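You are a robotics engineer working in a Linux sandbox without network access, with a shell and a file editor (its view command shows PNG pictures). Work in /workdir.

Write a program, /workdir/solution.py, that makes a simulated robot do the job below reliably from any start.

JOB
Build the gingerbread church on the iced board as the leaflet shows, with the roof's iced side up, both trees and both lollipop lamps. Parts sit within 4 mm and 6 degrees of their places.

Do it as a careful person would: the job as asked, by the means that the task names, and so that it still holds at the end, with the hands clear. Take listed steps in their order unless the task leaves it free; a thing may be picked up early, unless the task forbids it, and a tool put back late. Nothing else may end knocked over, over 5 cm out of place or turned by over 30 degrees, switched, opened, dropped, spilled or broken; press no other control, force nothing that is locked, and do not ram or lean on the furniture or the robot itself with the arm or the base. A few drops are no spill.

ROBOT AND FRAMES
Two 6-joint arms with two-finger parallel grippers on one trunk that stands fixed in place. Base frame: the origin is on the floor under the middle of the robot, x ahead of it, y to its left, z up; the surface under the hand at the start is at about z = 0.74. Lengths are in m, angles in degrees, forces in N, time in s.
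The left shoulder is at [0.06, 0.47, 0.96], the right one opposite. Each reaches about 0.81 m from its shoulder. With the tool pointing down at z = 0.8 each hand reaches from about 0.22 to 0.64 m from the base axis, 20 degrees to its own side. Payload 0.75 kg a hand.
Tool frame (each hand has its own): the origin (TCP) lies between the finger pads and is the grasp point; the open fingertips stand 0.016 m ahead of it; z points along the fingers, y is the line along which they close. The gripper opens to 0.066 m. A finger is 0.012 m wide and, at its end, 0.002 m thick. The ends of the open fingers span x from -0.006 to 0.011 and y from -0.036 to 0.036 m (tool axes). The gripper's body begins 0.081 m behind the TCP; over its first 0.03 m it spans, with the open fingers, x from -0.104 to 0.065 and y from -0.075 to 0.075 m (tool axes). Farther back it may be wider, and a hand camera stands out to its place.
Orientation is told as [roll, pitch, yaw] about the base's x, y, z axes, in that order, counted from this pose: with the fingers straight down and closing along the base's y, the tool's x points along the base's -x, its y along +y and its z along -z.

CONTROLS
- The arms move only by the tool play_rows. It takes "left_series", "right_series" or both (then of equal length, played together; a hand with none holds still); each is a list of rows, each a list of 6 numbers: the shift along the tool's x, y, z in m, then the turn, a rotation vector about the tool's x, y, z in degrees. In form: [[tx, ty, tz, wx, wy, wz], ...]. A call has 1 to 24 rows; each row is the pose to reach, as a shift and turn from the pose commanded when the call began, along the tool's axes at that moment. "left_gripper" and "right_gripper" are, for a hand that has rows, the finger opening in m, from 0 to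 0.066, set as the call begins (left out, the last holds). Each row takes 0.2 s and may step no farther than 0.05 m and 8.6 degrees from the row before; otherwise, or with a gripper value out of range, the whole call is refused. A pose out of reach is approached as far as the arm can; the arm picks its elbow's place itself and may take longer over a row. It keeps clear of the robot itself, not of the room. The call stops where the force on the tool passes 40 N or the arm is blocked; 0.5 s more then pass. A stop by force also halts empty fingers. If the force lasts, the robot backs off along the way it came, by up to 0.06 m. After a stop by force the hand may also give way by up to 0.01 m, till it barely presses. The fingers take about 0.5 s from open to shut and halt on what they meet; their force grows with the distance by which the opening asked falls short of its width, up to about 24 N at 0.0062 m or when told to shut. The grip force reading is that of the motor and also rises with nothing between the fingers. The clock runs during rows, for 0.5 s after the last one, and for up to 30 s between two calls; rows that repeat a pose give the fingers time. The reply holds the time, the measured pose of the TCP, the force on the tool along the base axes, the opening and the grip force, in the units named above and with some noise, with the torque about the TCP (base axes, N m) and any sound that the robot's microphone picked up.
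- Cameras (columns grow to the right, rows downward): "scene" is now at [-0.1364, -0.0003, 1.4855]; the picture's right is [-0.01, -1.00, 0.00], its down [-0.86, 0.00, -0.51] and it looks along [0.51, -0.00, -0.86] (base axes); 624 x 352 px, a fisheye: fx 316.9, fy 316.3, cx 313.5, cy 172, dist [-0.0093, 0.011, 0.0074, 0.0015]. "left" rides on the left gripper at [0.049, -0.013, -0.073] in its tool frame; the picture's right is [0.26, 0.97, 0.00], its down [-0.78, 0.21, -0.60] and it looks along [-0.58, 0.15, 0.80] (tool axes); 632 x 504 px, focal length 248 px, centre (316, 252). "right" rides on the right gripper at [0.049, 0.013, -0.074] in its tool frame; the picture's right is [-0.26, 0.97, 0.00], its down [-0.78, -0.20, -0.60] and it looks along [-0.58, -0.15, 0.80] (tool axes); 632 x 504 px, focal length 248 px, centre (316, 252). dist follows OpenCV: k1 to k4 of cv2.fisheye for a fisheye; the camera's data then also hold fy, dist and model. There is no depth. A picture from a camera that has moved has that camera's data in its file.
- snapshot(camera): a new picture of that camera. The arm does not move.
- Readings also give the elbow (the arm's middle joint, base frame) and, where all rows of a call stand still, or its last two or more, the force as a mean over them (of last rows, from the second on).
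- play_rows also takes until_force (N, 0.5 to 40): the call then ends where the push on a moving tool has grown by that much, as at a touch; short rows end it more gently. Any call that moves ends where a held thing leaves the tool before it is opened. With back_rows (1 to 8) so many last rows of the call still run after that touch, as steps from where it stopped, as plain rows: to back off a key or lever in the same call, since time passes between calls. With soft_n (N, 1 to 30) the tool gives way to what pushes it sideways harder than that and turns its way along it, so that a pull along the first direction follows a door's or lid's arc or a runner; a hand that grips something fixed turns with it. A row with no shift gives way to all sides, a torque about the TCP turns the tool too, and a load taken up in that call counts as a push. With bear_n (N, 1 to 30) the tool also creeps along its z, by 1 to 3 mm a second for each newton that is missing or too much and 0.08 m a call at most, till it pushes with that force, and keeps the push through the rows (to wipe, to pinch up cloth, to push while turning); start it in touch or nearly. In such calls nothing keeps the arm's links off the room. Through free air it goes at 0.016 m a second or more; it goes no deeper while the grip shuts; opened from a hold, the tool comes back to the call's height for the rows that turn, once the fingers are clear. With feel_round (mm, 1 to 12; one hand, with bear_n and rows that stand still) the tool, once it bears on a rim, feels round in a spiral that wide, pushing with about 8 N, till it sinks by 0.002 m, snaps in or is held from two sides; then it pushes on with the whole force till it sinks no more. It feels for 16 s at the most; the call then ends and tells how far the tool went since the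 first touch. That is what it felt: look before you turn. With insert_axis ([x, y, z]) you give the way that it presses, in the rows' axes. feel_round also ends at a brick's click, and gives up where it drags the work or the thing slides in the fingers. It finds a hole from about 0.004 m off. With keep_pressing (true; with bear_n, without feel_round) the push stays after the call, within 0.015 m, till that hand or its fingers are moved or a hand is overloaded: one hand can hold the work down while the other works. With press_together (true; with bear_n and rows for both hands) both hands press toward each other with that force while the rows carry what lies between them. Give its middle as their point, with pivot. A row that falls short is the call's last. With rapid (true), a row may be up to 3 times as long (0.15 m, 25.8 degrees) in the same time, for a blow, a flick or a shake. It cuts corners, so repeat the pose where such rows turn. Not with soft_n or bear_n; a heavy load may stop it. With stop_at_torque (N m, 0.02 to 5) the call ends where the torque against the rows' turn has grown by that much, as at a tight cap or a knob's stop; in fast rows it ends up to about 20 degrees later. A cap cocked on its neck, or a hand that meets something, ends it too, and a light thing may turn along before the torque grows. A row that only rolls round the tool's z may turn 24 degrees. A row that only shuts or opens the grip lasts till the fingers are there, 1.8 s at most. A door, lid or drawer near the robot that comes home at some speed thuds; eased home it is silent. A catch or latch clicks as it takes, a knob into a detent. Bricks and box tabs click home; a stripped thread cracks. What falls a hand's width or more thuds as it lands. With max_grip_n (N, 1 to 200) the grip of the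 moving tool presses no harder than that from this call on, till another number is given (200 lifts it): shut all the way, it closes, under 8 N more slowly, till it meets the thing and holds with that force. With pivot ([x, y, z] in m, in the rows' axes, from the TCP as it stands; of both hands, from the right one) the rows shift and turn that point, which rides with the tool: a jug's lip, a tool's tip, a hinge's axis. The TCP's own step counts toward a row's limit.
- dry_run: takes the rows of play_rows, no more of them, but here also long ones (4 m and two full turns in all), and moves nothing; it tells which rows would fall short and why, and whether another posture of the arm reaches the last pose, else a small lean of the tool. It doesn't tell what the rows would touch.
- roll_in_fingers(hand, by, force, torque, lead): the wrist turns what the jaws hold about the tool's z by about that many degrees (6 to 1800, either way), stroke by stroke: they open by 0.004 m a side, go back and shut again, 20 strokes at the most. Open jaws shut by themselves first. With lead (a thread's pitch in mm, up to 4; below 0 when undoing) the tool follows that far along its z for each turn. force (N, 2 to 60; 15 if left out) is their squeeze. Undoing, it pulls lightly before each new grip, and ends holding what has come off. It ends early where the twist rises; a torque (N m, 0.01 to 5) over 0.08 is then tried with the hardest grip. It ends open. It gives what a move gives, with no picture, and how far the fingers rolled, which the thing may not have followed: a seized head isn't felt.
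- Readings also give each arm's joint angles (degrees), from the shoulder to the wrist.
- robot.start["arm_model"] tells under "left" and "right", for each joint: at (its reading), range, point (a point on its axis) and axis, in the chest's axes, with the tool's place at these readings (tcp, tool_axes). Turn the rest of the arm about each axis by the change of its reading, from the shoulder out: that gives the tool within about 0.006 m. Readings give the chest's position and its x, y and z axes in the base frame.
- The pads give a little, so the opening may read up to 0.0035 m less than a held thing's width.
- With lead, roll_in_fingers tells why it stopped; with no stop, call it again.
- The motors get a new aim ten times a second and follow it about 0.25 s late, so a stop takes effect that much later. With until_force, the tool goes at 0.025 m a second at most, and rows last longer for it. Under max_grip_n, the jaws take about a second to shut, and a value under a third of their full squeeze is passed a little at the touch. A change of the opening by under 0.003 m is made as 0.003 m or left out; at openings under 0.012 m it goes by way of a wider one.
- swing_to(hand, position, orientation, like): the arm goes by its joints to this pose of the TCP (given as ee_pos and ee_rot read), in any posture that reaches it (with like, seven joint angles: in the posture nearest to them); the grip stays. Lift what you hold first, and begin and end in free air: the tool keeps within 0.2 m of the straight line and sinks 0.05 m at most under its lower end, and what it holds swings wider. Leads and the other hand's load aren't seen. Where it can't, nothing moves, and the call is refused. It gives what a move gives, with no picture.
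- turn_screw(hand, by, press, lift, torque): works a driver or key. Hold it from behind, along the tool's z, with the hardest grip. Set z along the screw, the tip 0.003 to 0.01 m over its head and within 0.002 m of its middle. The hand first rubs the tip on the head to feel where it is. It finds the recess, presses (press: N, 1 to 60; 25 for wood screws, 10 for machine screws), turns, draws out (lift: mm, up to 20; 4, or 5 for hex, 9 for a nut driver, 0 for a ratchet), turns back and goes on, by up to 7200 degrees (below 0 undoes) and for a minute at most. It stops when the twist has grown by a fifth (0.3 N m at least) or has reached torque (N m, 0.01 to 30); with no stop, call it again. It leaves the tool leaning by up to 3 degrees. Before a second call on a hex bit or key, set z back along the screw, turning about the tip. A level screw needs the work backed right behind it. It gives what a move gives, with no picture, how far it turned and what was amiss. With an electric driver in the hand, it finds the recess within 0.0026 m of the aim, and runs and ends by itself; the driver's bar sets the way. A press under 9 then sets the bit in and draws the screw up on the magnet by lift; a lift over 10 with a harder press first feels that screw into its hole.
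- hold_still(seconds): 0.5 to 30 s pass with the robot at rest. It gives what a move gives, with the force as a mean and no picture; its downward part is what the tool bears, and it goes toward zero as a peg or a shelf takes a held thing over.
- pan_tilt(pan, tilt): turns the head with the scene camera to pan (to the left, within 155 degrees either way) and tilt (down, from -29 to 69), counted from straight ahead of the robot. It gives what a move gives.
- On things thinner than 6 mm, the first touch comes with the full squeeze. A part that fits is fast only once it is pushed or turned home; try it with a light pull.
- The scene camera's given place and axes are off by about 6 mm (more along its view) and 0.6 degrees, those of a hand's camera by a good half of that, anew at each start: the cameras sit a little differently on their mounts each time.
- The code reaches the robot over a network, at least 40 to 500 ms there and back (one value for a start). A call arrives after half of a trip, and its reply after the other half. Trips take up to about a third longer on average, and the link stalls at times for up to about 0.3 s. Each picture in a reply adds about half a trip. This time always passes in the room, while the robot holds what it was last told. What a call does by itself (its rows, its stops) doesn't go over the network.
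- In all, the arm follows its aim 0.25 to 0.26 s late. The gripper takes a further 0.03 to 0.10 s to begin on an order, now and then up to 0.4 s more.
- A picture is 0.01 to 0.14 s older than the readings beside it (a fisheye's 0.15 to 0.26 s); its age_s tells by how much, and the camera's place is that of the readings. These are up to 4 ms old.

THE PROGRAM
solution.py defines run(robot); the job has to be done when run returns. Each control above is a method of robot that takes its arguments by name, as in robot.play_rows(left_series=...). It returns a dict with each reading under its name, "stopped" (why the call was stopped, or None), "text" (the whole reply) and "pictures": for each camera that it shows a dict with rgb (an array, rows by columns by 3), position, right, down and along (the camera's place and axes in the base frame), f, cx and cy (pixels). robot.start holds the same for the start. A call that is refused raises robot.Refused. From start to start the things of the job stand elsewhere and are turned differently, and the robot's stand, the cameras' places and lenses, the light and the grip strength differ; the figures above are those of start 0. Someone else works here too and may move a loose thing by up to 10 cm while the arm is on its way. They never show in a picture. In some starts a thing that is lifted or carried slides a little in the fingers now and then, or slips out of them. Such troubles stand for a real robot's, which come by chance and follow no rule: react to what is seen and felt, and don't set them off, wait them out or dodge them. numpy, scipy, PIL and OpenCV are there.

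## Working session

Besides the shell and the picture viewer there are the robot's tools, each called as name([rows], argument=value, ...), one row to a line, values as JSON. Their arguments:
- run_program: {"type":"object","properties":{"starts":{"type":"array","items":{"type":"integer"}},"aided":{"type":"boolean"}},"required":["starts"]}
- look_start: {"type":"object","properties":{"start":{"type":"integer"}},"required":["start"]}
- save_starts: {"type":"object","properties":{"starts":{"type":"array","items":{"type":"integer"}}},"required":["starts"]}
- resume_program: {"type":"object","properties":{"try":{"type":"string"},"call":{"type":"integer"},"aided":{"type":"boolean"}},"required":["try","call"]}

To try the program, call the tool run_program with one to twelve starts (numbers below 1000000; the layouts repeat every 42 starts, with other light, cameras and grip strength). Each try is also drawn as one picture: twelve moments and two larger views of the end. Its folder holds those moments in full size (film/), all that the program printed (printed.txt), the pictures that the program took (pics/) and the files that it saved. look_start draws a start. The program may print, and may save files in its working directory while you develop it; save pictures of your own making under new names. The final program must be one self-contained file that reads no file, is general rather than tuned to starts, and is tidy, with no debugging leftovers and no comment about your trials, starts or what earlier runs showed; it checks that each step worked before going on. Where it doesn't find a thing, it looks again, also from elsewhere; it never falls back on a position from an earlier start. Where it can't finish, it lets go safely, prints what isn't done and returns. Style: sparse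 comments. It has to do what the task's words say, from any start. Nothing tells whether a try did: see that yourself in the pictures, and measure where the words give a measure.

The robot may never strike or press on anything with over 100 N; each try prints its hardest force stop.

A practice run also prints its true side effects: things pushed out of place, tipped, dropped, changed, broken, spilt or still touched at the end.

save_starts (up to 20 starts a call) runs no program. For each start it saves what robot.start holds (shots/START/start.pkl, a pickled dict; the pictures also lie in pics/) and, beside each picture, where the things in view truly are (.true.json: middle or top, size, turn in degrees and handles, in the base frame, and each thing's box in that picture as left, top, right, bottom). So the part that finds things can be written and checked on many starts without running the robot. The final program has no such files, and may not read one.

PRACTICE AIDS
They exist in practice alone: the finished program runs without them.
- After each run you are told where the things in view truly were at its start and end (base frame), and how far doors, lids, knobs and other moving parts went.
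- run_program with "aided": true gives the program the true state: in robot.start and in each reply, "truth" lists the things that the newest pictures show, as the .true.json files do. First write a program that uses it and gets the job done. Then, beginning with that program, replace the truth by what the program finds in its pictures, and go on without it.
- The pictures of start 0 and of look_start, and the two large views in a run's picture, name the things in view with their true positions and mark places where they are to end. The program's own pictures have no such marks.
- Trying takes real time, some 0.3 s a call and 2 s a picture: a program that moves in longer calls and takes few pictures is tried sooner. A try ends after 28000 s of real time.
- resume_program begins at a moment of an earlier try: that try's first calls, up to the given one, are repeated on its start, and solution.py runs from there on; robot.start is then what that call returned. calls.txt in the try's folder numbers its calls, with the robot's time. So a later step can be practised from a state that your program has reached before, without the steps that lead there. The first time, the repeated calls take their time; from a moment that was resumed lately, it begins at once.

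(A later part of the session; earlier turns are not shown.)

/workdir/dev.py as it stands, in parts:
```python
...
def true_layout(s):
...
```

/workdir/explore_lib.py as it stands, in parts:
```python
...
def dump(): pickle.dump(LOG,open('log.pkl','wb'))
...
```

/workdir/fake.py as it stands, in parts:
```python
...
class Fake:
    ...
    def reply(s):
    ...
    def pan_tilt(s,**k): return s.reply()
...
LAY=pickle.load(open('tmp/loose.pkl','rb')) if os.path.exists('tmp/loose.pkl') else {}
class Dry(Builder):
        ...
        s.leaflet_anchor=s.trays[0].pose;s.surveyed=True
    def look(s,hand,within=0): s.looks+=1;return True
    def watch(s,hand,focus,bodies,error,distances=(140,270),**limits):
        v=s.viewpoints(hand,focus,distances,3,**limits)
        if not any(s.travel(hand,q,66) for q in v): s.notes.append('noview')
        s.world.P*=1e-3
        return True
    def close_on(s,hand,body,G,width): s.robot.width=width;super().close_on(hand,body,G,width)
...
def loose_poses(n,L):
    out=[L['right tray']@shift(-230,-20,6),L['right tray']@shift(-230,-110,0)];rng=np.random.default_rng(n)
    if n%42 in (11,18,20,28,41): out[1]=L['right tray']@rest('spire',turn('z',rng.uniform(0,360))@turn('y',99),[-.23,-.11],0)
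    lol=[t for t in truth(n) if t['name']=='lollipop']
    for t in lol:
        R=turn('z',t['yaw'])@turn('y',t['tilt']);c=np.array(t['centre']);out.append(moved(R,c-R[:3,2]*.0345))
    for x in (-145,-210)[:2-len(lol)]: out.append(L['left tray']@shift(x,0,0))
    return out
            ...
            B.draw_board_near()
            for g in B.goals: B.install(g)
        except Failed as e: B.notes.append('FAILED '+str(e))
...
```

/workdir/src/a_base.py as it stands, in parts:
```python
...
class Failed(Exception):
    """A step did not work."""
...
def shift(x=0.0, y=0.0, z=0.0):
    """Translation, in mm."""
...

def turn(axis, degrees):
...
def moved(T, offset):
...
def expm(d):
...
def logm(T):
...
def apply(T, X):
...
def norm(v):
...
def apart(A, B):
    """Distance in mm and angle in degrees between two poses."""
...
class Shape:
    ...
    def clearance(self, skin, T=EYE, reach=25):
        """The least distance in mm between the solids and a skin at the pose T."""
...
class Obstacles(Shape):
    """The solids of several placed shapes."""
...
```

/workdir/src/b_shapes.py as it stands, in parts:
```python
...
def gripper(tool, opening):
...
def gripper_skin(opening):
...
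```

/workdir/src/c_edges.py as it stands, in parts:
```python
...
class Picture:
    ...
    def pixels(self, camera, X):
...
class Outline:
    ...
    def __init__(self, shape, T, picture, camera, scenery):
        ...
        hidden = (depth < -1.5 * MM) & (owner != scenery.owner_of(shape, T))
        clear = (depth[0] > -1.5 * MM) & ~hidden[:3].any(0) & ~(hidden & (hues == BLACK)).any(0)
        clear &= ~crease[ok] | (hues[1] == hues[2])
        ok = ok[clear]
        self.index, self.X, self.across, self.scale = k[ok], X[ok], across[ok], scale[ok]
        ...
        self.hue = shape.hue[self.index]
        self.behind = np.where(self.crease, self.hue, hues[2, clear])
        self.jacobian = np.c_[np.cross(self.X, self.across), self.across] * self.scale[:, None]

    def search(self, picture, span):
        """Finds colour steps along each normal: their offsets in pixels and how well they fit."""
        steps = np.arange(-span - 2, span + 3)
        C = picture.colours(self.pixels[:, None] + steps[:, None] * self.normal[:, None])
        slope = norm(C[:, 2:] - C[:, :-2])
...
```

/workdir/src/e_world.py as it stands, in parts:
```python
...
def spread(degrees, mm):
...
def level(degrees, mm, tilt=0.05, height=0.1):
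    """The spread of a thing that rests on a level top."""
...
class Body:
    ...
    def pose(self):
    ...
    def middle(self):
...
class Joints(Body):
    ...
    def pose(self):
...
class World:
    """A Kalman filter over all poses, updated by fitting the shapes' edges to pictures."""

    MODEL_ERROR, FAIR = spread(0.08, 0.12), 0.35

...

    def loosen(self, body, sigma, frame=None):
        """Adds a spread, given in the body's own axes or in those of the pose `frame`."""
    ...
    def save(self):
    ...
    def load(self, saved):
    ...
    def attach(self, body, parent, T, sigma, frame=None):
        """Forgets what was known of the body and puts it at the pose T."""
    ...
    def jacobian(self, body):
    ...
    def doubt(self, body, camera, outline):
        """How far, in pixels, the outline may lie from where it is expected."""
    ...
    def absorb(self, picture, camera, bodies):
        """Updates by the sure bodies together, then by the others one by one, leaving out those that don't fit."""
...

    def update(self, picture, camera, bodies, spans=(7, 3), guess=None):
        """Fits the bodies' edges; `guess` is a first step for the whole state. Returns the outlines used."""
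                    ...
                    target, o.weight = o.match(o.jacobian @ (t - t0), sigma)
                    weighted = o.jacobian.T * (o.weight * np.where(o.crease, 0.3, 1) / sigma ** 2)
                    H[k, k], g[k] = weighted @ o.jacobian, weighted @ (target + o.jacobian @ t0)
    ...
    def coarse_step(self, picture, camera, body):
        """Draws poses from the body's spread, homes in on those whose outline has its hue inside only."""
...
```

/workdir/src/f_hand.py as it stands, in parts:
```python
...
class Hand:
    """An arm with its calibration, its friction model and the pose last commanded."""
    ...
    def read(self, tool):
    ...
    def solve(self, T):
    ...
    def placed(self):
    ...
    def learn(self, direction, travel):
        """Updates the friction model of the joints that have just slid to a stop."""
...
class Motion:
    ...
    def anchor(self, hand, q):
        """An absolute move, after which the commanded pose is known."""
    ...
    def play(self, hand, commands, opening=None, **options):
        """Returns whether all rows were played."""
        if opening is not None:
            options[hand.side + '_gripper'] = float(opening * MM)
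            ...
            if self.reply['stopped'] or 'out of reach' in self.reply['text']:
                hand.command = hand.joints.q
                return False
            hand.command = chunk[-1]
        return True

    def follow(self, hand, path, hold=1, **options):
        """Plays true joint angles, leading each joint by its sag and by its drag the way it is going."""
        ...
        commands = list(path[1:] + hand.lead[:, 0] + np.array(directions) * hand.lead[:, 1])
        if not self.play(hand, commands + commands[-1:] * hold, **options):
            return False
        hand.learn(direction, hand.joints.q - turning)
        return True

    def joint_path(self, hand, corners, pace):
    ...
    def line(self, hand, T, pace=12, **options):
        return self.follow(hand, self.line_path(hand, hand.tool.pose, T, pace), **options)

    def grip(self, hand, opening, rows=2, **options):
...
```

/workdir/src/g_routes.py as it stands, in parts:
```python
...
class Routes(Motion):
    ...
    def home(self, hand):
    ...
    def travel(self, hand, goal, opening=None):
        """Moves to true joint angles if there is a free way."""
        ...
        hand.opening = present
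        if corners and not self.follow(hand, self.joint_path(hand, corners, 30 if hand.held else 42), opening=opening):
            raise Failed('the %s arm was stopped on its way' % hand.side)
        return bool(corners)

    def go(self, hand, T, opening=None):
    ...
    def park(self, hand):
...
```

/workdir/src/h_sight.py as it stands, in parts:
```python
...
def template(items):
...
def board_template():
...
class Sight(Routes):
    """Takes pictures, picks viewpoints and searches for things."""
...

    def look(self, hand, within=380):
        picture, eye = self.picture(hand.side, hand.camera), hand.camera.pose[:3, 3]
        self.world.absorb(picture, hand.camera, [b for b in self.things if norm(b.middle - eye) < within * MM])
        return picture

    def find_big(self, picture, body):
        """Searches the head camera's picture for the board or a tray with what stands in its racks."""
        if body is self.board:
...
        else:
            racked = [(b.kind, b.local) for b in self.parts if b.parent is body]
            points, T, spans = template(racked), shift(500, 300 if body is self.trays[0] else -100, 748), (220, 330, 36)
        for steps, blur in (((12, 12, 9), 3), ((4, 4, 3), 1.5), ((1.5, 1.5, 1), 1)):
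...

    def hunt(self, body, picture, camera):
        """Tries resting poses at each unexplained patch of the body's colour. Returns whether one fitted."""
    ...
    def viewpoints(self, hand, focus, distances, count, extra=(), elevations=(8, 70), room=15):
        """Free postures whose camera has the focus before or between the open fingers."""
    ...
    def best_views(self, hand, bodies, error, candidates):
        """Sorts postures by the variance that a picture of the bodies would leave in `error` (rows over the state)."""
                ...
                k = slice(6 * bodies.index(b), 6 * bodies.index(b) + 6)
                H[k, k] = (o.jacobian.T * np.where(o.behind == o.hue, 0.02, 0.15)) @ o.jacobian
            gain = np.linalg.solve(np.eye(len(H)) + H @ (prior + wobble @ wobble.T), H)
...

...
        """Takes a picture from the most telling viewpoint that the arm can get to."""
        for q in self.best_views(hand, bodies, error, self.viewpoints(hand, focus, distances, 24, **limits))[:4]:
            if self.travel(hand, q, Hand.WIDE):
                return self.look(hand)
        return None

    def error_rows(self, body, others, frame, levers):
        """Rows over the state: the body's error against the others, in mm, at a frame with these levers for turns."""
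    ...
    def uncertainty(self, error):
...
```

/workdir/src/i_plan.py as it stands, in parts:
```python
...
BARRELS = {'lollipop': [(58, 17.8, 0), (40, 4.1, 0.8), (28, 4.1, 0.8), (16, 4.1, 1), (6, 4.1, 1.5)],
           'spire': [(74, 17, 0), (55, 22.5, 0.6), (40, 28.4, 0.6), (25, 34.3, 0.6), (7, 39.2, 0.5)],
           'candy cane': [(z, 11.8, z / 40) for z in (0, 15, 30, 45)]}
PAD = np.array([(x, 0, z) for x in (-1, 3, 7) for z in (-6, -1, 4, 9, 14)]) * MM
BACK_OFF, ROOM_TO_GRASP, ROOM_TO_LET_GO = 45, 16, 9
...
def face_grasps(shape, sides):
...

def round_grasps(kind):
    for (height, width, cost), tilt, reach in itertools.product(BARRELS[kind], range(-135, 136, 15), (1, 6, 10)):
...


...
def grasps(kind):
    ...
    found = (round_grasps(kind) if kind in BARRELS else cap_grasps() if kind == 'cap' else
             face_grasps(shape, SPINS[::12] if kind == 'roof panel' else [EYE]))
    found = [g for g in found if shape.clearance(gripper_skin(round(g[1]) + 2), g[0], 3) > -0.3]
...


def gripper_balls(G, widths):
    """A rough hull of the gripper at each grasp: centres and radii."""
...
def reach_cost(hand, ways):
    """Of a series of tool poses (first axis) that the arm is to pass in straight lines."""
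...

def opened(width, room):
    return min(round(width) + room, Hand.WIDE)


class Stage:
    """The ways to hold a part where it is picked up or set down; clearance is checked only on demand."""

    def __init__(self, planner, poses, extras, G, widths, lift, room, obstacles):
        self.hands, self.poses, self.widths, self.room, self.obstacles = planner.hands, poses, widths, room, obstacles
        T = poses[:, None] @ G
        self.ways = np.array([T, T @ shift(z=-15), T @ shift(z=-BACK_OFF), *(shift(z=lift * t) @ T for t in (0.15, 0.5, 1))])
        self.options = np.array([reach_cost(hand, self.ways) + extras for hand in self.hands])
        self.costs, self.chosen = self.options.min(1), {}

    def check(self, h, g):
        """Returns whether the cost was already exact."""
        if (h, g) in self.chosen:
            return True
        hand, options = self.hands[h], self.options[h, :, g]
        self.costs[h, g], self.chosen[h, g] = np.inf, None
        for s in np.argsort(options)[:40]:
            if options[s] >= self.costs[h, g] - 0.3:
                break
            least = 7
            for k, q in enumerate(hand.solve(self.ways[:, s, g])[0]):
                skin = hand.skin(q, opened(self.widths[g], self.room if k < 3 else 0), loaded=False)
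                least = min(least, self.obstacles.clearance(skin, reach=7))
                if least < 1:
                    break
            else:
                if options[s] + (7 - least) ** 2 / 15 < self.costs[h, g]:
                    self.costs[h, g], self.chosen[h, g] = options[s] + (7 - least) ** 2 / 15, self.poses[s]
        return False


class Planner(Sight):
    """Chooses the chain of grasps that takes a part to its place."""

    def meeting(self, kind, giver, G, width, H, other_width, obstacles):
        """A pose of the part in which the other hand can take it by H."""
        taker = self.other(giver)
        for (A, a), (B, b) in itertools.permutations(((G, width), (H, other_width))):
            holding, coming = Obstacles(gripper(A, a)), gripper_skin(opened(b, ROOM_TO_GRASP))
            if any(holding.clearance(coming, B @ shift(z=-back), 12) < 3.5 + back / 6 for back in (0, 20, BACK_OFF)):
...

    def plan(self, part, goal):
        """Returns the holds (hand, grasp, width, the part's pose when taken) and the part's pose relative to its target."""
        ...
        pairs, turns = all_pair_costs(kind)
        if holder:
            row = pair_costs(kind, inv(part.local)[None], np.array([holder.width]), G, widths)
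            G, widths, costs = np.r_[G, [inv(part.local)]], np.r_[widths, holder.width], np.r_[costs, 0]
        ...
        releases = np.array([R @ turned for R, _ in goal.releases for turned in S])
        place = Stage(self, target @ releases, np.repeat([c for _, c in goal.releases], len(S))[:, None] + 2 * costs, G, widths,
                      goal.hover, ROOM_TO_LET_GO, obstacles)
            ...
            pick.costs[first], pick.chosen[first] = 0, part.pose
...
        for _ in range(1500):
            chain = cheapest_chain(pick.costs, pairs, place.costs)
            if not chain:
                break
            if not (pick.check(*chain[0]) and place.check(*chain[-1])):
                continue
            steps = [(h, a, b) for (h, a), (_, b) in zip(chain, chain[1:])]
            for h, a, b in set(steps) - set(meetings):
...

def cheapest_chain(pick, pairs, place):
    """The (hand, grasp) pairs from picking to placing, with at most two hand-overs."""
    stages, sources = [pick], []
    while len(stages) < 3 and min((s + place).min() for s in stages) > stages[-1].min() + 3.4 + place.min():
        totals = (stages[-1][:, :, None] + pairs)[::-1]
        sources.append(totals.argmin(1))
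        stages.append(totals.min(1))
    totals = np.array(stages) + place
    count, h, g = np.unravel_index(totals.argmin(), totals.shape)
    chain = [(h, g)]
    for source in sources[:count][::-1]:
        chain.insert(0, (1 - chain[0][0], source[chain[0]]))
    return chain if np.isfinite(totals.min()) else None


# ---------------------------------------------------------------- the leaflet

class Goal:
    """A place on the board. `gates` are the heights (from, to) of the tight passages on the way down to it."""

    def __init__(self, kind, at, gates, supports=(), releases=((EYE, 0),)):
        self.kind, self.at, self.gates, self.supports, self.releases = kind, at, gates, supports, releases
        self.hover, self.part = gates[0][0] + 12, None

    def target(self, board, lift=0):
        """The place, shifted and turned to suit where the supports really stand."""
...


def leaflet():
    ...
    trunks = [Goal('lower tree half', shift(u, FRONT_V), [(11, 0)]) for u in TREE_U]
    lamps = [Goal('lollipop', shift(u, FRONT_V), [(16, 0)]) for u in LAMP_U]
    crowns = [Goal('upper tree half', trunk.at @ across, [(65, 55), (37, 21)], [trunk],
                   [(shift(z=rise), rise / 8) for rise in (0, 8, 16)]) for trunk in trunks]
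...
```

View /workdir/tmp/a.png

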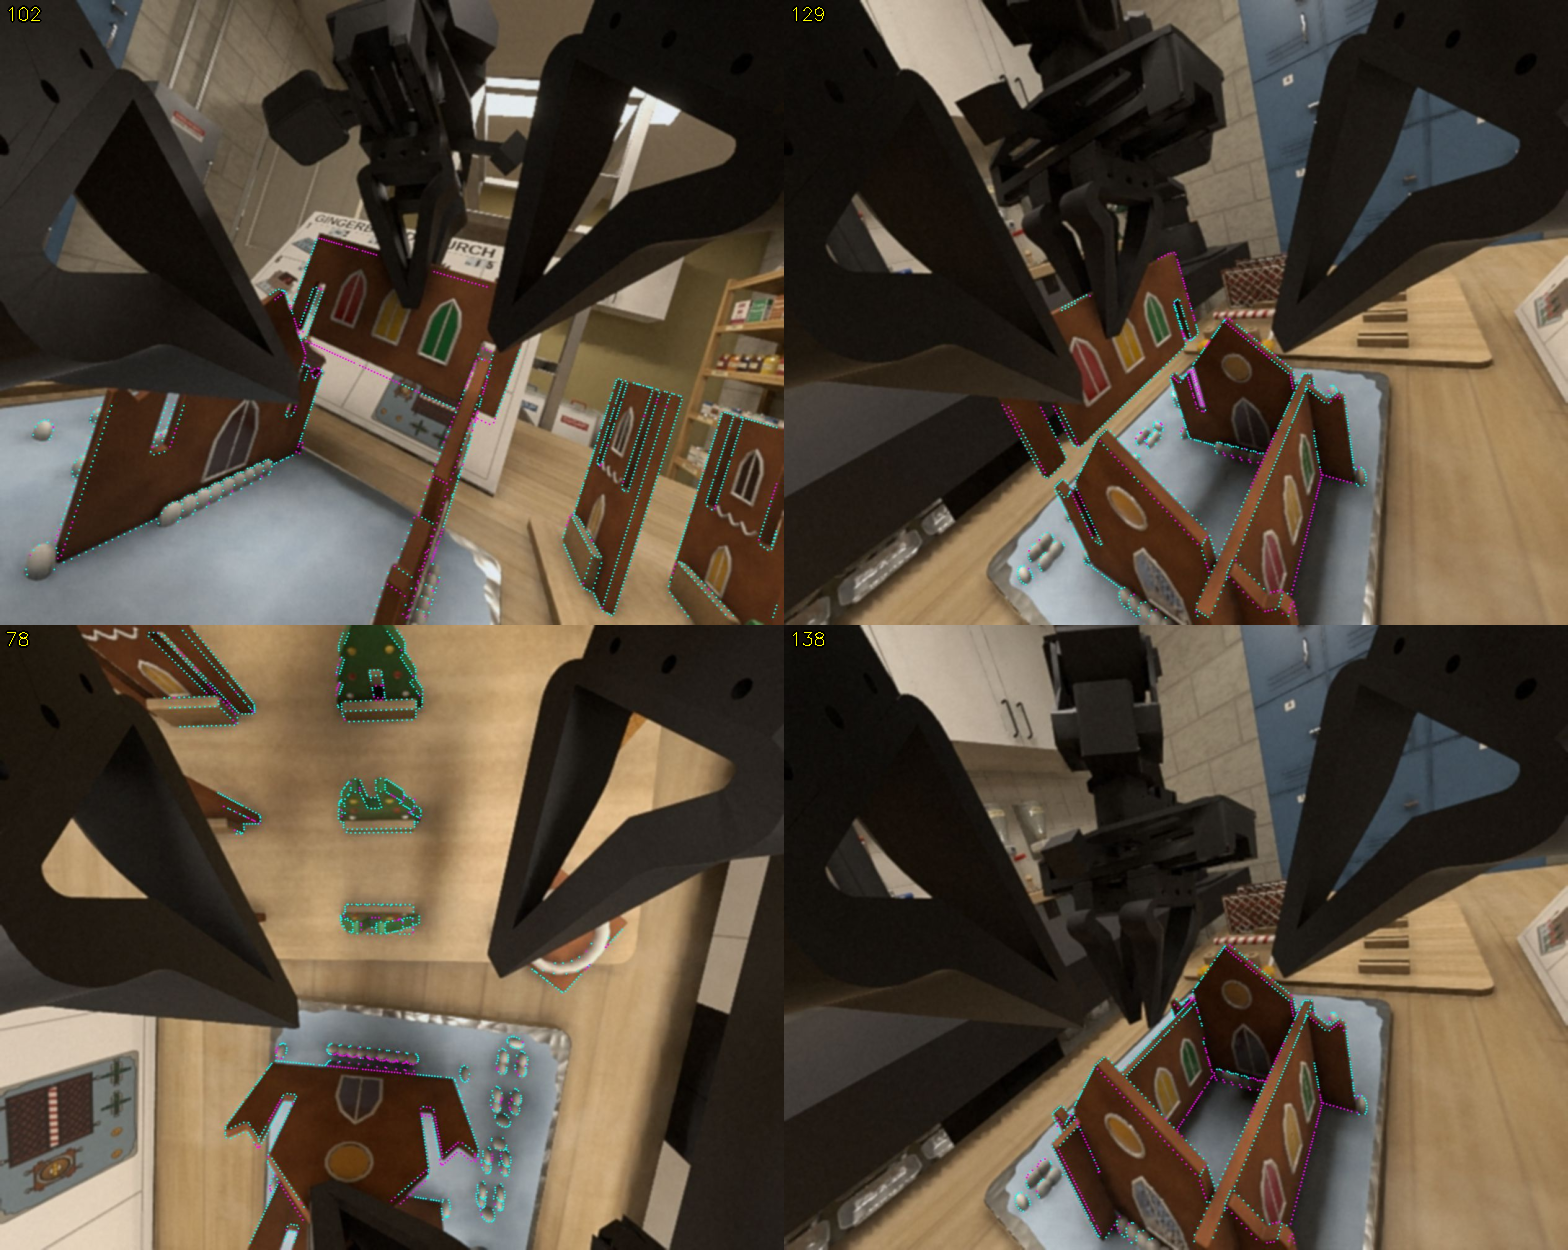

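```bash
cd /workdir && pkill -f fake.py; python3 - <<'E'
p='src/c_edges.py';s=open(p).read()
s=s.replace("""        self.jacobian = np.c_[np.cross(self.X, self.across), self.across] * self.scale[:, None]
""","""        self.jacobian = np.c_[np.cross(self.X, self.across), self.across] * self.scale[:, None]
        # Samples on one straight edge share their error, so they count for less.
        off_line = np.abs(self.normal @ self.pixels.T - dot(self.normal, self.pixels)[:, None])
        alike = ((self.normal @ self.normal.T > 0.97) & (off_line < 1.2)).sum(1)
        self.trust = np.where(self.crease, 0.3, 1) / (1 + 0.12 * alike)
""")
open(p,'w').write(s)

p='src/e_world.py';s=open(p).read()
s=s.replace("(o.weight * np.where(o.crease, 0.3, 1) / sigma ** 2)","(o.weight * o.trust / sigma ** 2)")
s=s.replace("MODEL_ERROR, FAIR = spread(0.08, 0.12), 0.35","MODEL_ERROR, FAIR, GOOD = spread(0.08, 0.12), 0.35, 0.5")
s=s.replace('''    def update(self, picture, camera, bodies''','''    def refit(self, picture, camera, body, sigma, frame):
        """Looks farther afield for a body that doesn't fit; keeps the result only if it is clearly better."""
        saved, before = self.save(), (body.fit, body.seen)
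        for scale in (0.4, 1, 2):
            self.loosen(body, scale * sigma, frame)
            self.update(picture, camera, [body], guess=self.coarse_step(picture, camera, body))
            if body.fit > max(self.GOOD, before[0] + 0.12) and body.seen > 0.5 * before[1]:
                return
            self.load(saved)
        body.fit, body.seen = before

    def update(self, picture, camera, bodies''')
open(p,'w').write(s)

p='src/f_hand.py';s=open(p).read()
s=s.replace('''        """Returns whether all rows were played."""
''','')
s=s.replace('''                hand.command = hand.joints.q
                return False
            hand.command = chunk[-1]
        return True
''','''                hand.command = hand.joints.q
                raise Failed('the %s arm was %s' % (hand.side, self.reply['stopped'] or 'out of reach'))
            hand.command = chunk[-1]
''')
s=s.replace('''        if not self.play(hand, commands + commands[-1:] * hold, **options):
            return False
        hand.learn(direction, hand.joints.q - turning)
        return True
''','''        self.play(hand, commands + commands[-1:] * hold, **options)
        hand.learn(direction, hand.joints.q - turning)
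''')
s=s.replace("        return self.follow(hand, self.line_path","        self.follow(hand, self.line_path")
open(p,'w').write(s)

p='src/g_routes.py';s=open(p).read()
s=s.replace('''        if corners and not self.follow(hand, self.joint_path(hand, corners, 30 if hand.held else 42), opening=opening):
            raise Failed('the %s arm was stopped on its way' % hand.side)
''','''        if corners:
            self.follow(hand, self.joint_path(hand, corners, 30 if hand.held else 42), opening=opening)
''')
open(p,'w').write(s)

p='src/h_sight.py';s=open(p).read()
s=s.replace('''    def look(self, hand, within=380):
        picture, eye = self.picture(hand.side, hand.camera), hand.camera.pose[:3, 3]
        self.world.absorb(picture, hand.camera, [b for b in self.things if norm(b.middle - eye) < within * MM])
        return picture
''','''    def look(self, hand, suspects=()):
        """Takes a picture and fits what is near; the suspects may have slid or been pushed."""
        picture, eye = self.picture(hand.side, hand.camera), hand.camera.pose[:3, 3]
        self.world.absorb(picture, hand.camera, [b for b in self.things if b in suspects or norm(b.middle - eye) < 380 * MM])
        for body in suspects:
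            if body.seen > 25 and body.fit < World.GOOD:
                if body.parent in [h.tool for h in self.hands]:
                    self.world.refit(picture, hand.camera, body, spread((1.5, 7, 1.5), (4, 0.5, 4)), body.parent.pose)
                else:
                    sigma = spread(3, 4) if body in self.parts else level(3, 8)
                    self.world.refit(picture, hand.camera, body, sigma, moved(EYE, body.middle))
        return picture
''')
s=s.replace("(o.jacobian.T * np.where(o.behind == o.hue, 0.02, 0.15)) @ o.jacobian","(o.jacobian.T * o.trust * np.where(o.behind == o.hue, 0.1, 0.7)) @ o.jacobian")
s=s.replace('''    def watch(self, hand, focus, bodies, error, distances=(140, 270), **limits):
        """Takes a picture from the most telling viewpoint that the arm can get to."""
        for q in self.best_views(hand, bodies, error, self.viewpoints(hand, focus, distances, 24, **limits))[:4]:
            if self.travel(hand, q, Hand.WIDE):
                return self.look(hand)
''','''    def watch(self, hand, focus, bodies, error, distances=(140, 270), suspects=(), **limits):
        """Takes a picture from the most telling viewpoint that the arm can get to."""
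        for q in self.best_views(hand, bodies, error, self.viewpoints(hand, focus, distances, 24, **limits))[:4]:
            if self.travel(hand, q, Hand.WIDE):
                return self.look(hand, suspects)
''')
s=s.replace('''        if body is self.board:
            points, T, spans = board_template(), shift(450, 50, 750), (250, 400, 180)
        else:
            racked = [(b.kind, b.local) for b in self.parts if b.parent is body]
            points, T, spans = template(racked), shift''','''        standing = [(b.kind, b.local) for b in self.parts if b.parent is body]
        if body is self.board:
            points = [np.concatenate(column) for column in zip(board_template(), *[template([item]) for item in standing])]
            T, spans = shift(450, 50, 750), (250, 400, 180)
        else:
            points, T, spans = template(standing), shift''')
open(p,'w').write(s)

p='src/i_plan.py';s=open(p).read()
s=s.replace('''PAD = np.array''','''# Where plates may be held by their edges: x, z, width.
EDGES = {'gable': [(53.3, 46, 19.3)], 'nave wall': [(64.3, 25, 11.2)], 'lower tree half': [(0, 5, 51.8)],
         'upper tree half': [(0, 5, 51.8)], 'lower tower wall': [(0, 72, 32.6), (28.8, 72, 10.2)],
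         'upper tower wall': [(0, 53, 32.6), (28.8, 53, 10.2)], 'cross': [(0, 23.5, 27.6), (0, 10, 8.2), (0, 33, 8.2)]}
PAD = np.array''')
s=s.replace('''def round_grasps(kind):''','''def edge_grasps(kind):
    for (x, z, width), angle, side in itertools.product(EDGES.get(kind, ()), range(0, 360, 15), (90, -90)):
        for reach in (5, 13.8) if kind == 'cross' else (13.8,) if 45 <= angle % 180 <= 135 else ():
            G = shift(x, 0, z) @ turn('x', angle) @ DOWN @ turn('z', side) @ shift(-3, 0, -reach)
            yield G, width, (0.6 + reach / 15 if kind == 'cross' else 4) + abs(angle % 180 - 90) / 100


def round_grasps(kind):''')
s=s.replace("face_grasps(shape, SPINS[::12] if kind == 'roof panel' else [EYE]))","[*face_grasps(shape, SPINS[::12] if kind == 'roof panel' else [EYE]), *edge_grasps(kind)])")
s=s.replace('''def opened(width, room):
    return min(round(width) + room, Hand.WIDE)
''','''def opened(kind, width, room):
    """The opening around a width; a finger that goes into a slot has little room."""
    in_slot = kind.endswith(('wall', 'gable')) and width > 6
    return min(round(width) + (min(room, 5) if in_slot else room), Hand.WIDE)
''')
a=s.index("class Stage:");b=s.index("class Planner")
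s=s[:a]+'''class Stage:
    """The ways to hold a part where it is picked up or set down; clearance is checked only on demand."""

    def __init__(self, hands, poses, extras, G, widths, openings, lift, obstacles):
        self.hands, self.poses, self.widths, self.openings, self.obstacles = hands, poses, widths, openings, obstacles
        T = poses[:, None] @ G
        self.ways = np.array([T, T @ shift(z=-15), T @ shift(z=-BACK_OFF), *(shift(z=lift * t) @ T for t in (0.15, 0.5, 1))])
        self.options = np.array([reach_cost(hand, self.ways) + extras for hand in hands])
        self.costs, self.chosen = self.options.min(1), {}

    def check(self, h, g):
        hand, options = self.hands[h], self.options[h, :, g]
        order = np.argsort(options)[:np.isfinite(options).sum()]
        centres, radii = gripper_balls(self.ways[0, order, g], np.full(len(order), self.openings[g]))
        room = self.obstacles.distance(centres.reshape(-1, 3) * MM, 36 * MM).reshape(-1, len(radii)) / MM
        self.costs[h, g], self.chosen[h, g] = np.inf, None
        for s in order[(room > 0.7 * radii).all(1)][:12]:
            least = 7
            for k, q in enumerate(hand.solve(self.ways[:, s, g])[0]):
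                skin = hand.skin(q, self.openings[g] if k < 3 else self.widths[g], loaded=False)
                least = min(least, self.obstacles.clearance(skin, reach=7))
                cost = options[s] + (7 - least) ** 2 / 15
                if least < 0.8 or cost > self.costs[h, g] - 0.2:
                    break
            else:
                self.costs[h, g], self.chosen[h, g] = cost, self.poses[s]

    def settle(self, rest):
        """Checks the cheapest holds, given the cost of the rest of the way, until the best one is sure."""
        while True:
            h, g = np.unravel_index((self.costs + rest).argmin(), self.costs.shape)
            if (self.costs + rest)[h, g] == np.inf:
                return None
            if (h, g) in self.chosen:
                return h, g
            self.check(h, g)


'''+s[b:]
s=s.replace("gripper_skin(opened(b, ROOM_TO_GRASP))","gripper_skin(opened(kind, b, ROOM_TO_GRASP))")
a=s.index("        place = Stage(self, target");b=s.index("        if holder:\n            first")
s=s[:a]+'''        place = Stage(self.hands, target @ releases, np.repeat([c for _, c in goal.releases], len(S))[:, None] + 2 * costs, G,
                      widths, [opened(kind, w, ROOM_TO_LET_GO) for w in widths], goal.hover, obstacles)
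        pick = Stage(self.hands, part.pose @ S, 0.7 * costs, G, widths, [opened(kind, w, ROOM_TO_GRASP) for w in widths], 40,
                     obstacles)
'''+s[b:]
s=s.replace('''        pairs, meetings = np.array([pairs + 0.7 * costs] * 2), {}
        for _ in range(1500):
            chain = cheapest_chain(pick.costs, pairs, place.costs)
            if not chain:
                break
            if not (pick.check(*chain[0]) and place.check(*chain[-1])):
                continue
''','''        pairs, meetings = np.array([pairs + 0.7 * costs] * 2, np.float32), {}
        for _ in range(150):
            chain = cheapest_chain(pick, pairs, place)
            if not chain:
                break
''')
a=s.index("def cheapest_chain");b=s.index("# ---------------------------------------------------------------- the leaflet")
s=s[:a]+'''def cheapest_chain(pick, pairs, place):
    """The (hand, grasp) pairs from picking to placing, with at most two hand-overs."""
    def spread_out(costs, matrices):
        stages = [costs]
        for _ in range(2):
            stages.append(np.array([(c[c < np.inf, None] + m[c < np.inf]).min(0, initial=np.inf)
                                    for c, m in zip(stages[-1], matrices)])[::-1])
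        return np.array(stages)

    while True:
        arrivals = spread_out(pick.costs.astype(np.float32), pairs)
        last = place.settle(arrivals.min(0))
        if not last:
            return None
        chain = [last]
        for before in arrivals[:arrivals[:, last[0], last[1]].argmin()][::-1]:
            h, g = 1 - chain[0][0], chain[0][1]
            chain.insert(0, (h, (before[h] + pairs[h, :, g]).argmin()))
        if chain[0] in pick.chosen:
            return chain
        pick.check(*chain[0])
        pick.settle(spread_out(place.costs.astype(np.float32), pairs[::-1].transpose(0, 2, 1)).min(0))


'''+s[b:]
s=s.replace("for u in LAMP_U]\n    crowns","for u in LAMP_U[::-1]]\n    crowns")
open(p,'w').write(s)
E
cat > src/j_work.py <<'E'


# ---------------------------------------------------------------- the work

GENTLE, FULL = 8, 200


class Builder(Planner):
    """Finds the parts, carries each to its place and checks it there."""

    def __init__(self, robot):
        super().__init__(robot)
        self.goals, self.doubtful = leaflet(), []

    def find_from_above(self, body):
        for pan, tilt in ((0, 52), (0, 42), (25, 55), (-25, 55)):
            self.robot.pan_tilt(pan=pan, tilt=tilt)
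            if self.find_big(self.picture('scene', self.head), body):
                return
        raise Failed('the %s was not found' % body.kind)

    def overview(self, hand, spot, bodies, error, distance=260):
        """A picture from high up, searched for the parts that are missing."""
        picture = self.watch(hand, spot, bodies, error, (distance - 20, distance + 20), elevations=(45, 88), room=28)
        for part in self.parts if picture else ():
            if not part.known:
                self.hunt(part, picture, hand.camera)

    def survey(self):
        for hand in self.hands:
            self.anchor(hand, self.home(hand))
        for body in (*self.trays, self.board):
            self.find_from_above(body)
        self.leaflet_anchor = self.trays[0].pose
        for hand, tray, e in zip(self.hands, self.trays, (1, -1)):
            calibration = np.eye(len(self.world.P))[np.r_[hand.joints.slot, hand.camera.slot]]
            calibration *= np.repeat([300, 100, 1 / MM], [6, 3, 3])[:, None]
            stops = [(tray, (-50, e * 100, 30), 290), (tray, (-190, e * 30, 20), 260), (tray, (-190, e * 170, 20), 260)]
            for body, spot, distance in stops + [(self.board, (0, 0, 0), 260)] * 3:
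                bodies = [b for b in self.things if body in (b, b.parent)]
                self.overview(hand, apply(body.pose, np.array(spot) * MM), bodies, calibration, distance)
            self.park(hand)
        self.surveyed = True

    def free_hand_near(self, spot):
        return min((hand for hand in self.hands if not hand.held), key=lambda hand: norm(SHOULDER[hand.side] - spot))

    def confirm(self, body, views=3, tolerance=1.3):
        """Looks from a few sides; returns whether the body is where it is thought to be."""
        hand, fits = self.free_hand_near(body.middle), []
        for _ in range(views):
            error = self.error_rows(body, [hand.camera], moved(EYE, body.middle), [20, 20, 20])
            error *= np.r_[norm(np.cross(body.pose[:3, 2], np.eye(3))), 1, 1, 1][:, None] if body.kind in BARRELS else 1
            if self.watch(hand, body.middle, [body], error, suspects=[body]) and body.seen > 20:
                fits.append(body.fit)
                if body.fit > World.GOOD and self.uncertainty(error) < tolerance:
                    break
        self.park(hand)
        return len(fits) > 0 and np.mean(fits[-2:]) > World.GOOD - 0.05

    def lose(self, part):
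        self.world.attach(part, None, part.pose, spread(0, 0))
        part.known = False
        for goal in self.goals:
            goal.part = None if goal.part is part else goal.part

    def search(self, part):
        """Looks over the table, first where the part was last."""
        last = np.r_[part.middle[:2], TABLE]
        spots = [np.array([x, y, TABLE]) for x in (0.3, 0.45, 0.6) for y in np.arange(-0.5, 0.7, 0.16)]
        for spot in [last] * 2 * bool(last[0] > 0.1) + sorted(spots, key=lambda spot: norm(spot - last)):
            hand = self.free_hand_near(spot)
            self.park(self.other(hand))
            self.overview(hand, spot, [self.board], np.zeros((1, len(self.world.P))), 240)
            if part.known and self.confirm(part):
                return
            part.known = False
        raise Failed('a %s was not found' % part.kind)

    def draw_board_near(self):
        """Slides the board toward the robot by a lamp socket, so that both arms reach all of it."""
        board, T = self.board, self.board.pose
        front = apply(T, board.shape.corners)[:, 0].min()
        way = min(T[0, 3] - 0.35, front - (self.leaflet_anchor[0, 3] - 0.28)) / MM
        others = Obstacles(self.world.placed([b for b in self.things if board in (b, b.parent)]))
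        way = next((d - 5 for d in np.arange(5, way, 5) if others.clearance(board.shape.skin, shift(-d) @ T) < 6), way)
        if way < 25:
            return
        G = np.array([shift(u, FRONT_V, 7) @ spin @ turn('y', tilt) @ DOWN @ shift(-3, 0, -12)
                      for u in LAMP_U for spin in SPINS for tilt in (-30, -15, 0, 15, 30)])
        stage = Stage(self.hands, T[None], norm(G[:, :3, 3]) / (40 * MM) + 8 * G[:, 2, 2], G, [34] * len(G), [34] * len(G), 0,
                      self.obstacles())
        best = stage.settle(np.array([reach_cost(hand, np.array([T @ G, shift(-way) @ T @ G])) for hand in self.hands]))
        if best:
            hand = self.hands[best[0]]
            self.close_on(hand, board, G[best[1]], 18)
            before = hand.tool.pose
            self.line(hand, shift(-way) @ before, 8)
            after = moved(board.pose, (hand.tool.pose - before)[:3, 3] * [1, 1, 0])
            self.world.attach(board, None, after, level(5, 2, 0.3, 0.5), moved(EYE, hand.tool.pose[:3, 3]))
            self.let_go(hand, 40)
            self.look(hand, [board])
            self.doubtful += [board] * (board.fit < World.GOOD)
            self.park(hand)

    def close_on(self, hand, body, G, width):
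        narrow, obstacles = opened(body.kind, width, ROOM_TO_GRASP), self.obstacles(arms=[self.other(hand)])
        before = body.pose @ G @ shift(z=-BACK_OFF)
        free = [w for w in (Hand.WIDE, 45) if obstacles.clearance(hand.skin(hand.solve(before)[0], w)) > 10]
        self.go(hand, before, max(free + [narrow]))
        expected = body.middle
        self.look(hand, [body] * (self.other(hand).held is not body))
        if norm(body.middle - expected) > 6 * MM or body.seen > 25 and body.fit < World.FAIR:
            self.doubtful.append(body)
            raise Failed('the %s is not where it was' % body.kind)
        self.grip(hand, narrow)
        self.line(hand, body.pose @ G @ shift(z=-25))
        self.line(hand, body.pose @ G, 6)
        fragile = body.kind == 'spire' or width > 25
        self.grip(hand, 0, 8 if fragile else 4, max_grip_n=GENTLE if fragile else FULL)
        if not max(width - 6, 0.5) < hand.opening < width + 2:
            self.let_go(hand, narrow)
            self.world.loosen(body, spread(3, 4) if body in self.parts else level(3, 4))
            self.doubtful.append(body)
            raise Failed('the fingers missed the ' + body.kind)

    def take(self, hand, part, G, width):
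        self.close_on(hand, part, G, width)
        slid = expm(logm(inv(part.pose @ G) @ hand.tool.pose) * [0, 1, 0, 1, 0, 1])
        self.world.attach(part, hand.tool, hand.tool.pose @ inv(G @ slid), spread((1, 2, 1), (1, 0.3, 1)), hand.tool.pose)
        hand.held, hand.width = part, width

    def let_go(self, hand, opening):
        self.follow(hand, [hand.q])
        self.grip(hand, opening, 3)
        hand.held = None
        self.line(hand, hand.tool.pose @ shift(z=-BACK_OFF), 7)

    def measure_held(self, hand, against, focus, tolerance, keep_clear=()):
        """Looks at the held part with the other hand until its pose is known well enough."""
        part, watcher = hand.held, self.other(hand)
        self.world.loosen(part, spread((0.5, 3, 0.5), (1.5, 0.1, 1.5)), hand.tool.pose)
        spin = 0 if part.kind in BARRELS else part.shape.radius / MM / 2
        error = self.error_rows(part, against, moved(part.pose, focus - part.pose[:3, 3]), [20, 20, spin])
        bodies = [part] + [b for b in against if b.shape]
        for _ in range(3):
            seen = self.watch(watcher, focus, bodies, error, suspects=bodies, extra=keep_clear)
            fits = {b: b.fit for b in bodies if b.seen > 25 and seen}
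            if min(fits.values(), default=0) > World.FAIR and self.uncertainty(error) < tolerance:
                return
        if min(fits.values(), default=1) < World.FAIR:
            self.doubtful += [b for b in fits if fits[b] < World.FAIR and b is not part]
            raise Failed('things do not look as expected around the held ' + part.kind)

    def carry(self, part, goal):
        """Brings the part above its place. Returns the hand and the pose, relative to the target, to let go at."""
        hand = next((hand for hand in self.hands if hand.held is part), None)
        if not hand:
            (hand, G, width, _), *_ = self.plan(part, goal)[0]
            self.take(hand, part, G, width)
            self.line(hand, shift(z=40) @ hand.tool.pose, 7)
        for _ in range(6):
            holds, release = self.plan(part, goal)
            planned, other = inv(part.local), self.other(hand)
            if len(holds) > 1:
                _, G, width, at = holds[1]
                self.go(hand, at @ planned)
                self.measure_held(hand, [other.tool], part.middle, 2.5)
            else:
                T = goal.target(self.board) @ release @ planned
                self.go(hand, shift(z=goal.hover) @ T)
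                self.look(hand, [self.board])
                self.measure_held(hand, [g.part for g in goal.supports] or [self.board], part.pose[:3, 3] - [0, 0, 10 * MM], 0.9,
                                  gripper(T, Hand.WIDE) + gripper(T @ shift(z=-BACK_OFF), Hand.WIDE))
            mm, degrees = apart(planned, inv(part.local))
            if mm > 4 or degrees > 7:
                self.park(other)
            elif len(holds) == 1:
                return hand, release
            else:
                self.take(other, part, G, width)
                self.let_go(hand, opened(part.kind, hand.width, ROOM_TO_GRASP))
                self.park(hand)
                hand = other
        raise Failed('the %s never came to lie well in a hand' % part.kind)

    def seat(self, goal, hand, release):
        part, watcher, world = hand.held, self.other(hand), self.world

        def tool_at(lift):
            return shift(z=lift) @ goal.target(self.board, lift) @ release @ inv(part.local)

        for start, end in goal.gates:
            for _ in range(10):
                self.line(hand, tool_at(start), 6)
                self.line(hand, tool_at(end - 2), 4)
                if (hand.tool.pose - tool_at(0))[2, 3] < (end + 2) * MM:
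                    break
                world.loosen(part, spread((0.3, 1.5, 0.3), (0.5, 0.1, 0.5)), hand.tool.pose)
                world.loosen(self.board, level(0.1, 0.4))
                self.line(hand, tool_at(start), 6)
                for support in goal.supports:
                    world.loosen(support.part, spread(0.4, 0.3))
                for looker in (watcher, hand):
                    self.look(looker, [part] * (looker is watcher))
            else:
                self.line(hand, tool_at(goal.hover), 5)
                raise Failed('the %s does not go in' % part.kind)
        if goal.gates[-1][1] > 1:
            self.line(hand, tool_at(-1.5), 5)
        world.attach(part, self.board, goal.target(self.board), spread(1.5, 1.2))
        goal.part = part
        self.let_go(hand, opened(part.kind, hand.width, ROOM_TO_LET_GO))
        world.loosen(self.board, level(0.1, 0.3))
        for support in goal.supports:
            world.loosen(support.part, spread(0.4, 0.4))
        fits = []
        for looker in (watcher, hand):
            self.look(looker, [part])
            fits += [part.fit] * (part.seen > 25)
        if min(fits, default=0) < World.GOOD - 0.05 or not goal.met():
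            self.doubtful.append(part)

    def tidy_up(self):
        """Parks the arms and has another look at all that is in doubt."""
        for hand in self.hands:
            if hand.held and hand.opening < max(hand.width - 7, 0.5):
                self.lose(hand.held)
                hand.held = None
        for hand in sorted(self.hands, key=lambda hand: bool(hand.held)):
            self.park(hand)
        while self.doubtful:
            body = self.doubtful.pop()
            if body in [hand.held for hand in self.hands] or not body.known or self.confirm(body):
                continue
            if body in self.parts:
                self.lose(body)
            else:
                self.find_from_above(body)
                self.confirm(body)
        for goal in self.goals:
            goal.part = goal.part if goal.part and goal.met() else None

    def install(self, goal):
        spare = [p for p in self.parts if p.kind == goal.kind and p not in [g.part for g in self.goals]]
        held = [hand.held for hand in self.hands]
        part = min(spare, key=lambda p: (p not in held, not p.known, norm(p.middle - self.board.middle)))
        if not part.known:
            self.search(part)
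        elif not part.parent and not self.confirm(part):
            self.lose(part)
            raise Failed('the %s is not where it was' % part.kind)
        self.seat(goal, *self.carry(part, goal))

    def build(self):
        self.survey()
        self.draw_board_near()
        tries = dict.fromkeys(self.goals, 0)
        while True:
            self.tidy_up()
            goal = next((goal for goal in self.goals if not goal.part), None)
            if not goal:
                return
            tries[goal] += 1
            if tries[goal] > 4:
                raise Failed('the %s could not be put in its place' % goal.kind)
            try:
                self.install(goal)
            except Failed as problem:
                print('Trying again:', problem)


def run(robot):
    Builder(robot).build()
E
python3 - <<'E'
p='/workdir/src/i_plan.py';s=open(p).read()
s=s.replace('''    def target(self, board, lift=0):''','''    def met(self):
        off = inv(self.at) @ self.part.local
        degrees = np.arccos(min(off[2, 2], 1)) / DEG if self.kind in BARRELS else apart(off, EYE)[1]
        return norm(apply(off, self.part.shape.middle) - self.part.shape.middle) < 3.5 * MM and degrees < 5

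    def target(self, board, lift=0):''')
open(p,'w').write(s)
p='/workdir/fake.py';s=open(p).read()
s=s.replace("    def look(s,hand,within=0): s.looks+=1;return True","""    def look(s,hand,suspects=()):
        s.looks+=1
        for b in s.things: b.fit,b.seen=.8,100
        return True""")
s=s.replace("distances=(140,270),**limits","distances=(140,270),suspects=(),**limits").replace("        s.world.P*=1e-3\n        return True","        s.world.P*=1e-3\n        return s.look(hand)")
s=s.replace("for g in B.goals: B.install(g)","for g in B.goals: B.tidy_up();B.install(g)")
a=s.index("    lol=[t for t");b=s.index("    for x in (-145")
s=s[:a]+"    lol=LAY[n%42][:2];out+=lol\n"+s[b:]
open(p,'w').write(s)
E
cat > t2.py <<'E'
from dev import *
class R:
    def snapshot(s,camera): return s.start
out={}
for s in range(42):
    r=R();r.start=start(s);M=Sight(r);W=M.world;L=true_layout(s)
    for b in [M.board]+M.trays: W.attach(b,None,L[b.kind],level(.05,.1))
    for b in M.parts: b.known=b.parent is not None
    for h in M.hands:
        p=M.picture(h.side,h.camera);W.absorb(p,h.camera,M.things)
        for b in M.parts[-2:]:
            if not b.known: M.hunt(b,p,h.camera)
    out[s]=[]
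    for b in M.parts[-2:]:
        if b.known:
            T=b.pose;eye=M.hands[0].camera.pose[:3,3];head=apply(T,np.array([0,0,.058]))
            if T[2,2]>.7: T=moved(EYE,np.r_[T[:2,3],.748])
            else:
                def at(z): return eye+(head-eye)*(z-eye[2])/(head[2]-eye[2])
                q=apply(inv(L['left tray']),at(.757))/MM;on=-247<q[0]<80 and -30<q[1]<230
                R_=turn('z',np.arctan2(T[1,2],T[0,2])/DEG)@turn('y',83);T=moved(R_,at(.757 if on else .749)-R_[:3,2]*.058)
            out[s].append(T)
    print(s,[(apply(inv(L['left tray']),apply(T,np.array([0,0,.058])))/MM).round() for T in out[s]],flush=True)
pickle.dump(out,open('tmp/loose.pkl','wb'))
E
python3 t2.py | tr -d '\n' | sed 's/array//g; s/  */ /g' | cut -c1-3000
```

```text
0 [([-240., 287., 1.])]1 [([-155., 29., 9.])]2 [([-110., 8., 9.])]3 [([-201., -33., 1.]), ([-113., -31., 1.])]4 [([-153., 37., 9.])]5 [([-184., -26., 9.]), ([-212., 5., 58.])]6 [([-226., -75., 1.]), ([-201., 102., 9.])]7 [([-108., -5., 9.]), ([-172., 33., 9.])]8 [([-191., 30., 9.]), ([-236., -8., 9.])]9 [([-115., -8., 9.])]10 [([-200., -32., 1.]), ([-226., -15., 9.])]11 [([-197., 84., 9.])]12 []13 [([-245., -25., 9.])]14 [([-171., -62., 1.])]15 [([-225., 28., 9.])]16 [([-143., 2., 58.])]17 [([-191., -14., 9.]), ([-91., -22., 9.])]18 [([-118., -42., 1.])]19 [([-162., 37., 9.]), ([-119., -46., 1.])]20 [([-201., 27., 9.])]21 [([-189., -23., 9.])]22 [([-201., 22., 9.])]23 [([-165., 7., 9.]), ([-113., -6., 9.])]24 [([-203., -21., 9.]), ([-97., 15., 9.])]25 [([-116., 22., 9.]), ([-143., 1., 58.])]26 [([-236., 30., 9.])]27 [([-170., 2., 9.])]28 [([-200., -20., 9.]), ([-163., -31., 1.])]29 [([-123., -8., 9.])]30 [([-205., -40., 1.]), ([-185., 24., 9.])]31 [([-180., 41., 9.]), ([-125., 21., 9.])]32 [([-192., -20., 9.]),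 ([-191., 40., 9.])]33 [([-161., 37., 9.])]34 [([-157., 107., 9.]), ([-128., -24., 9.])]35 [([-99., -10., 9.])]36 [([-173., 91., 9.]), ([-210., 5., 58.])]37 [([-101., 13., 9.])]38 [([-157., -23., 9.]), ([-125., -17., 9.])]39 [([-202., -20., 9.])]40 [([-185., 6., 9.]), ([-208., 0., 58.])]41 [([-169., -12., 9.])]
```

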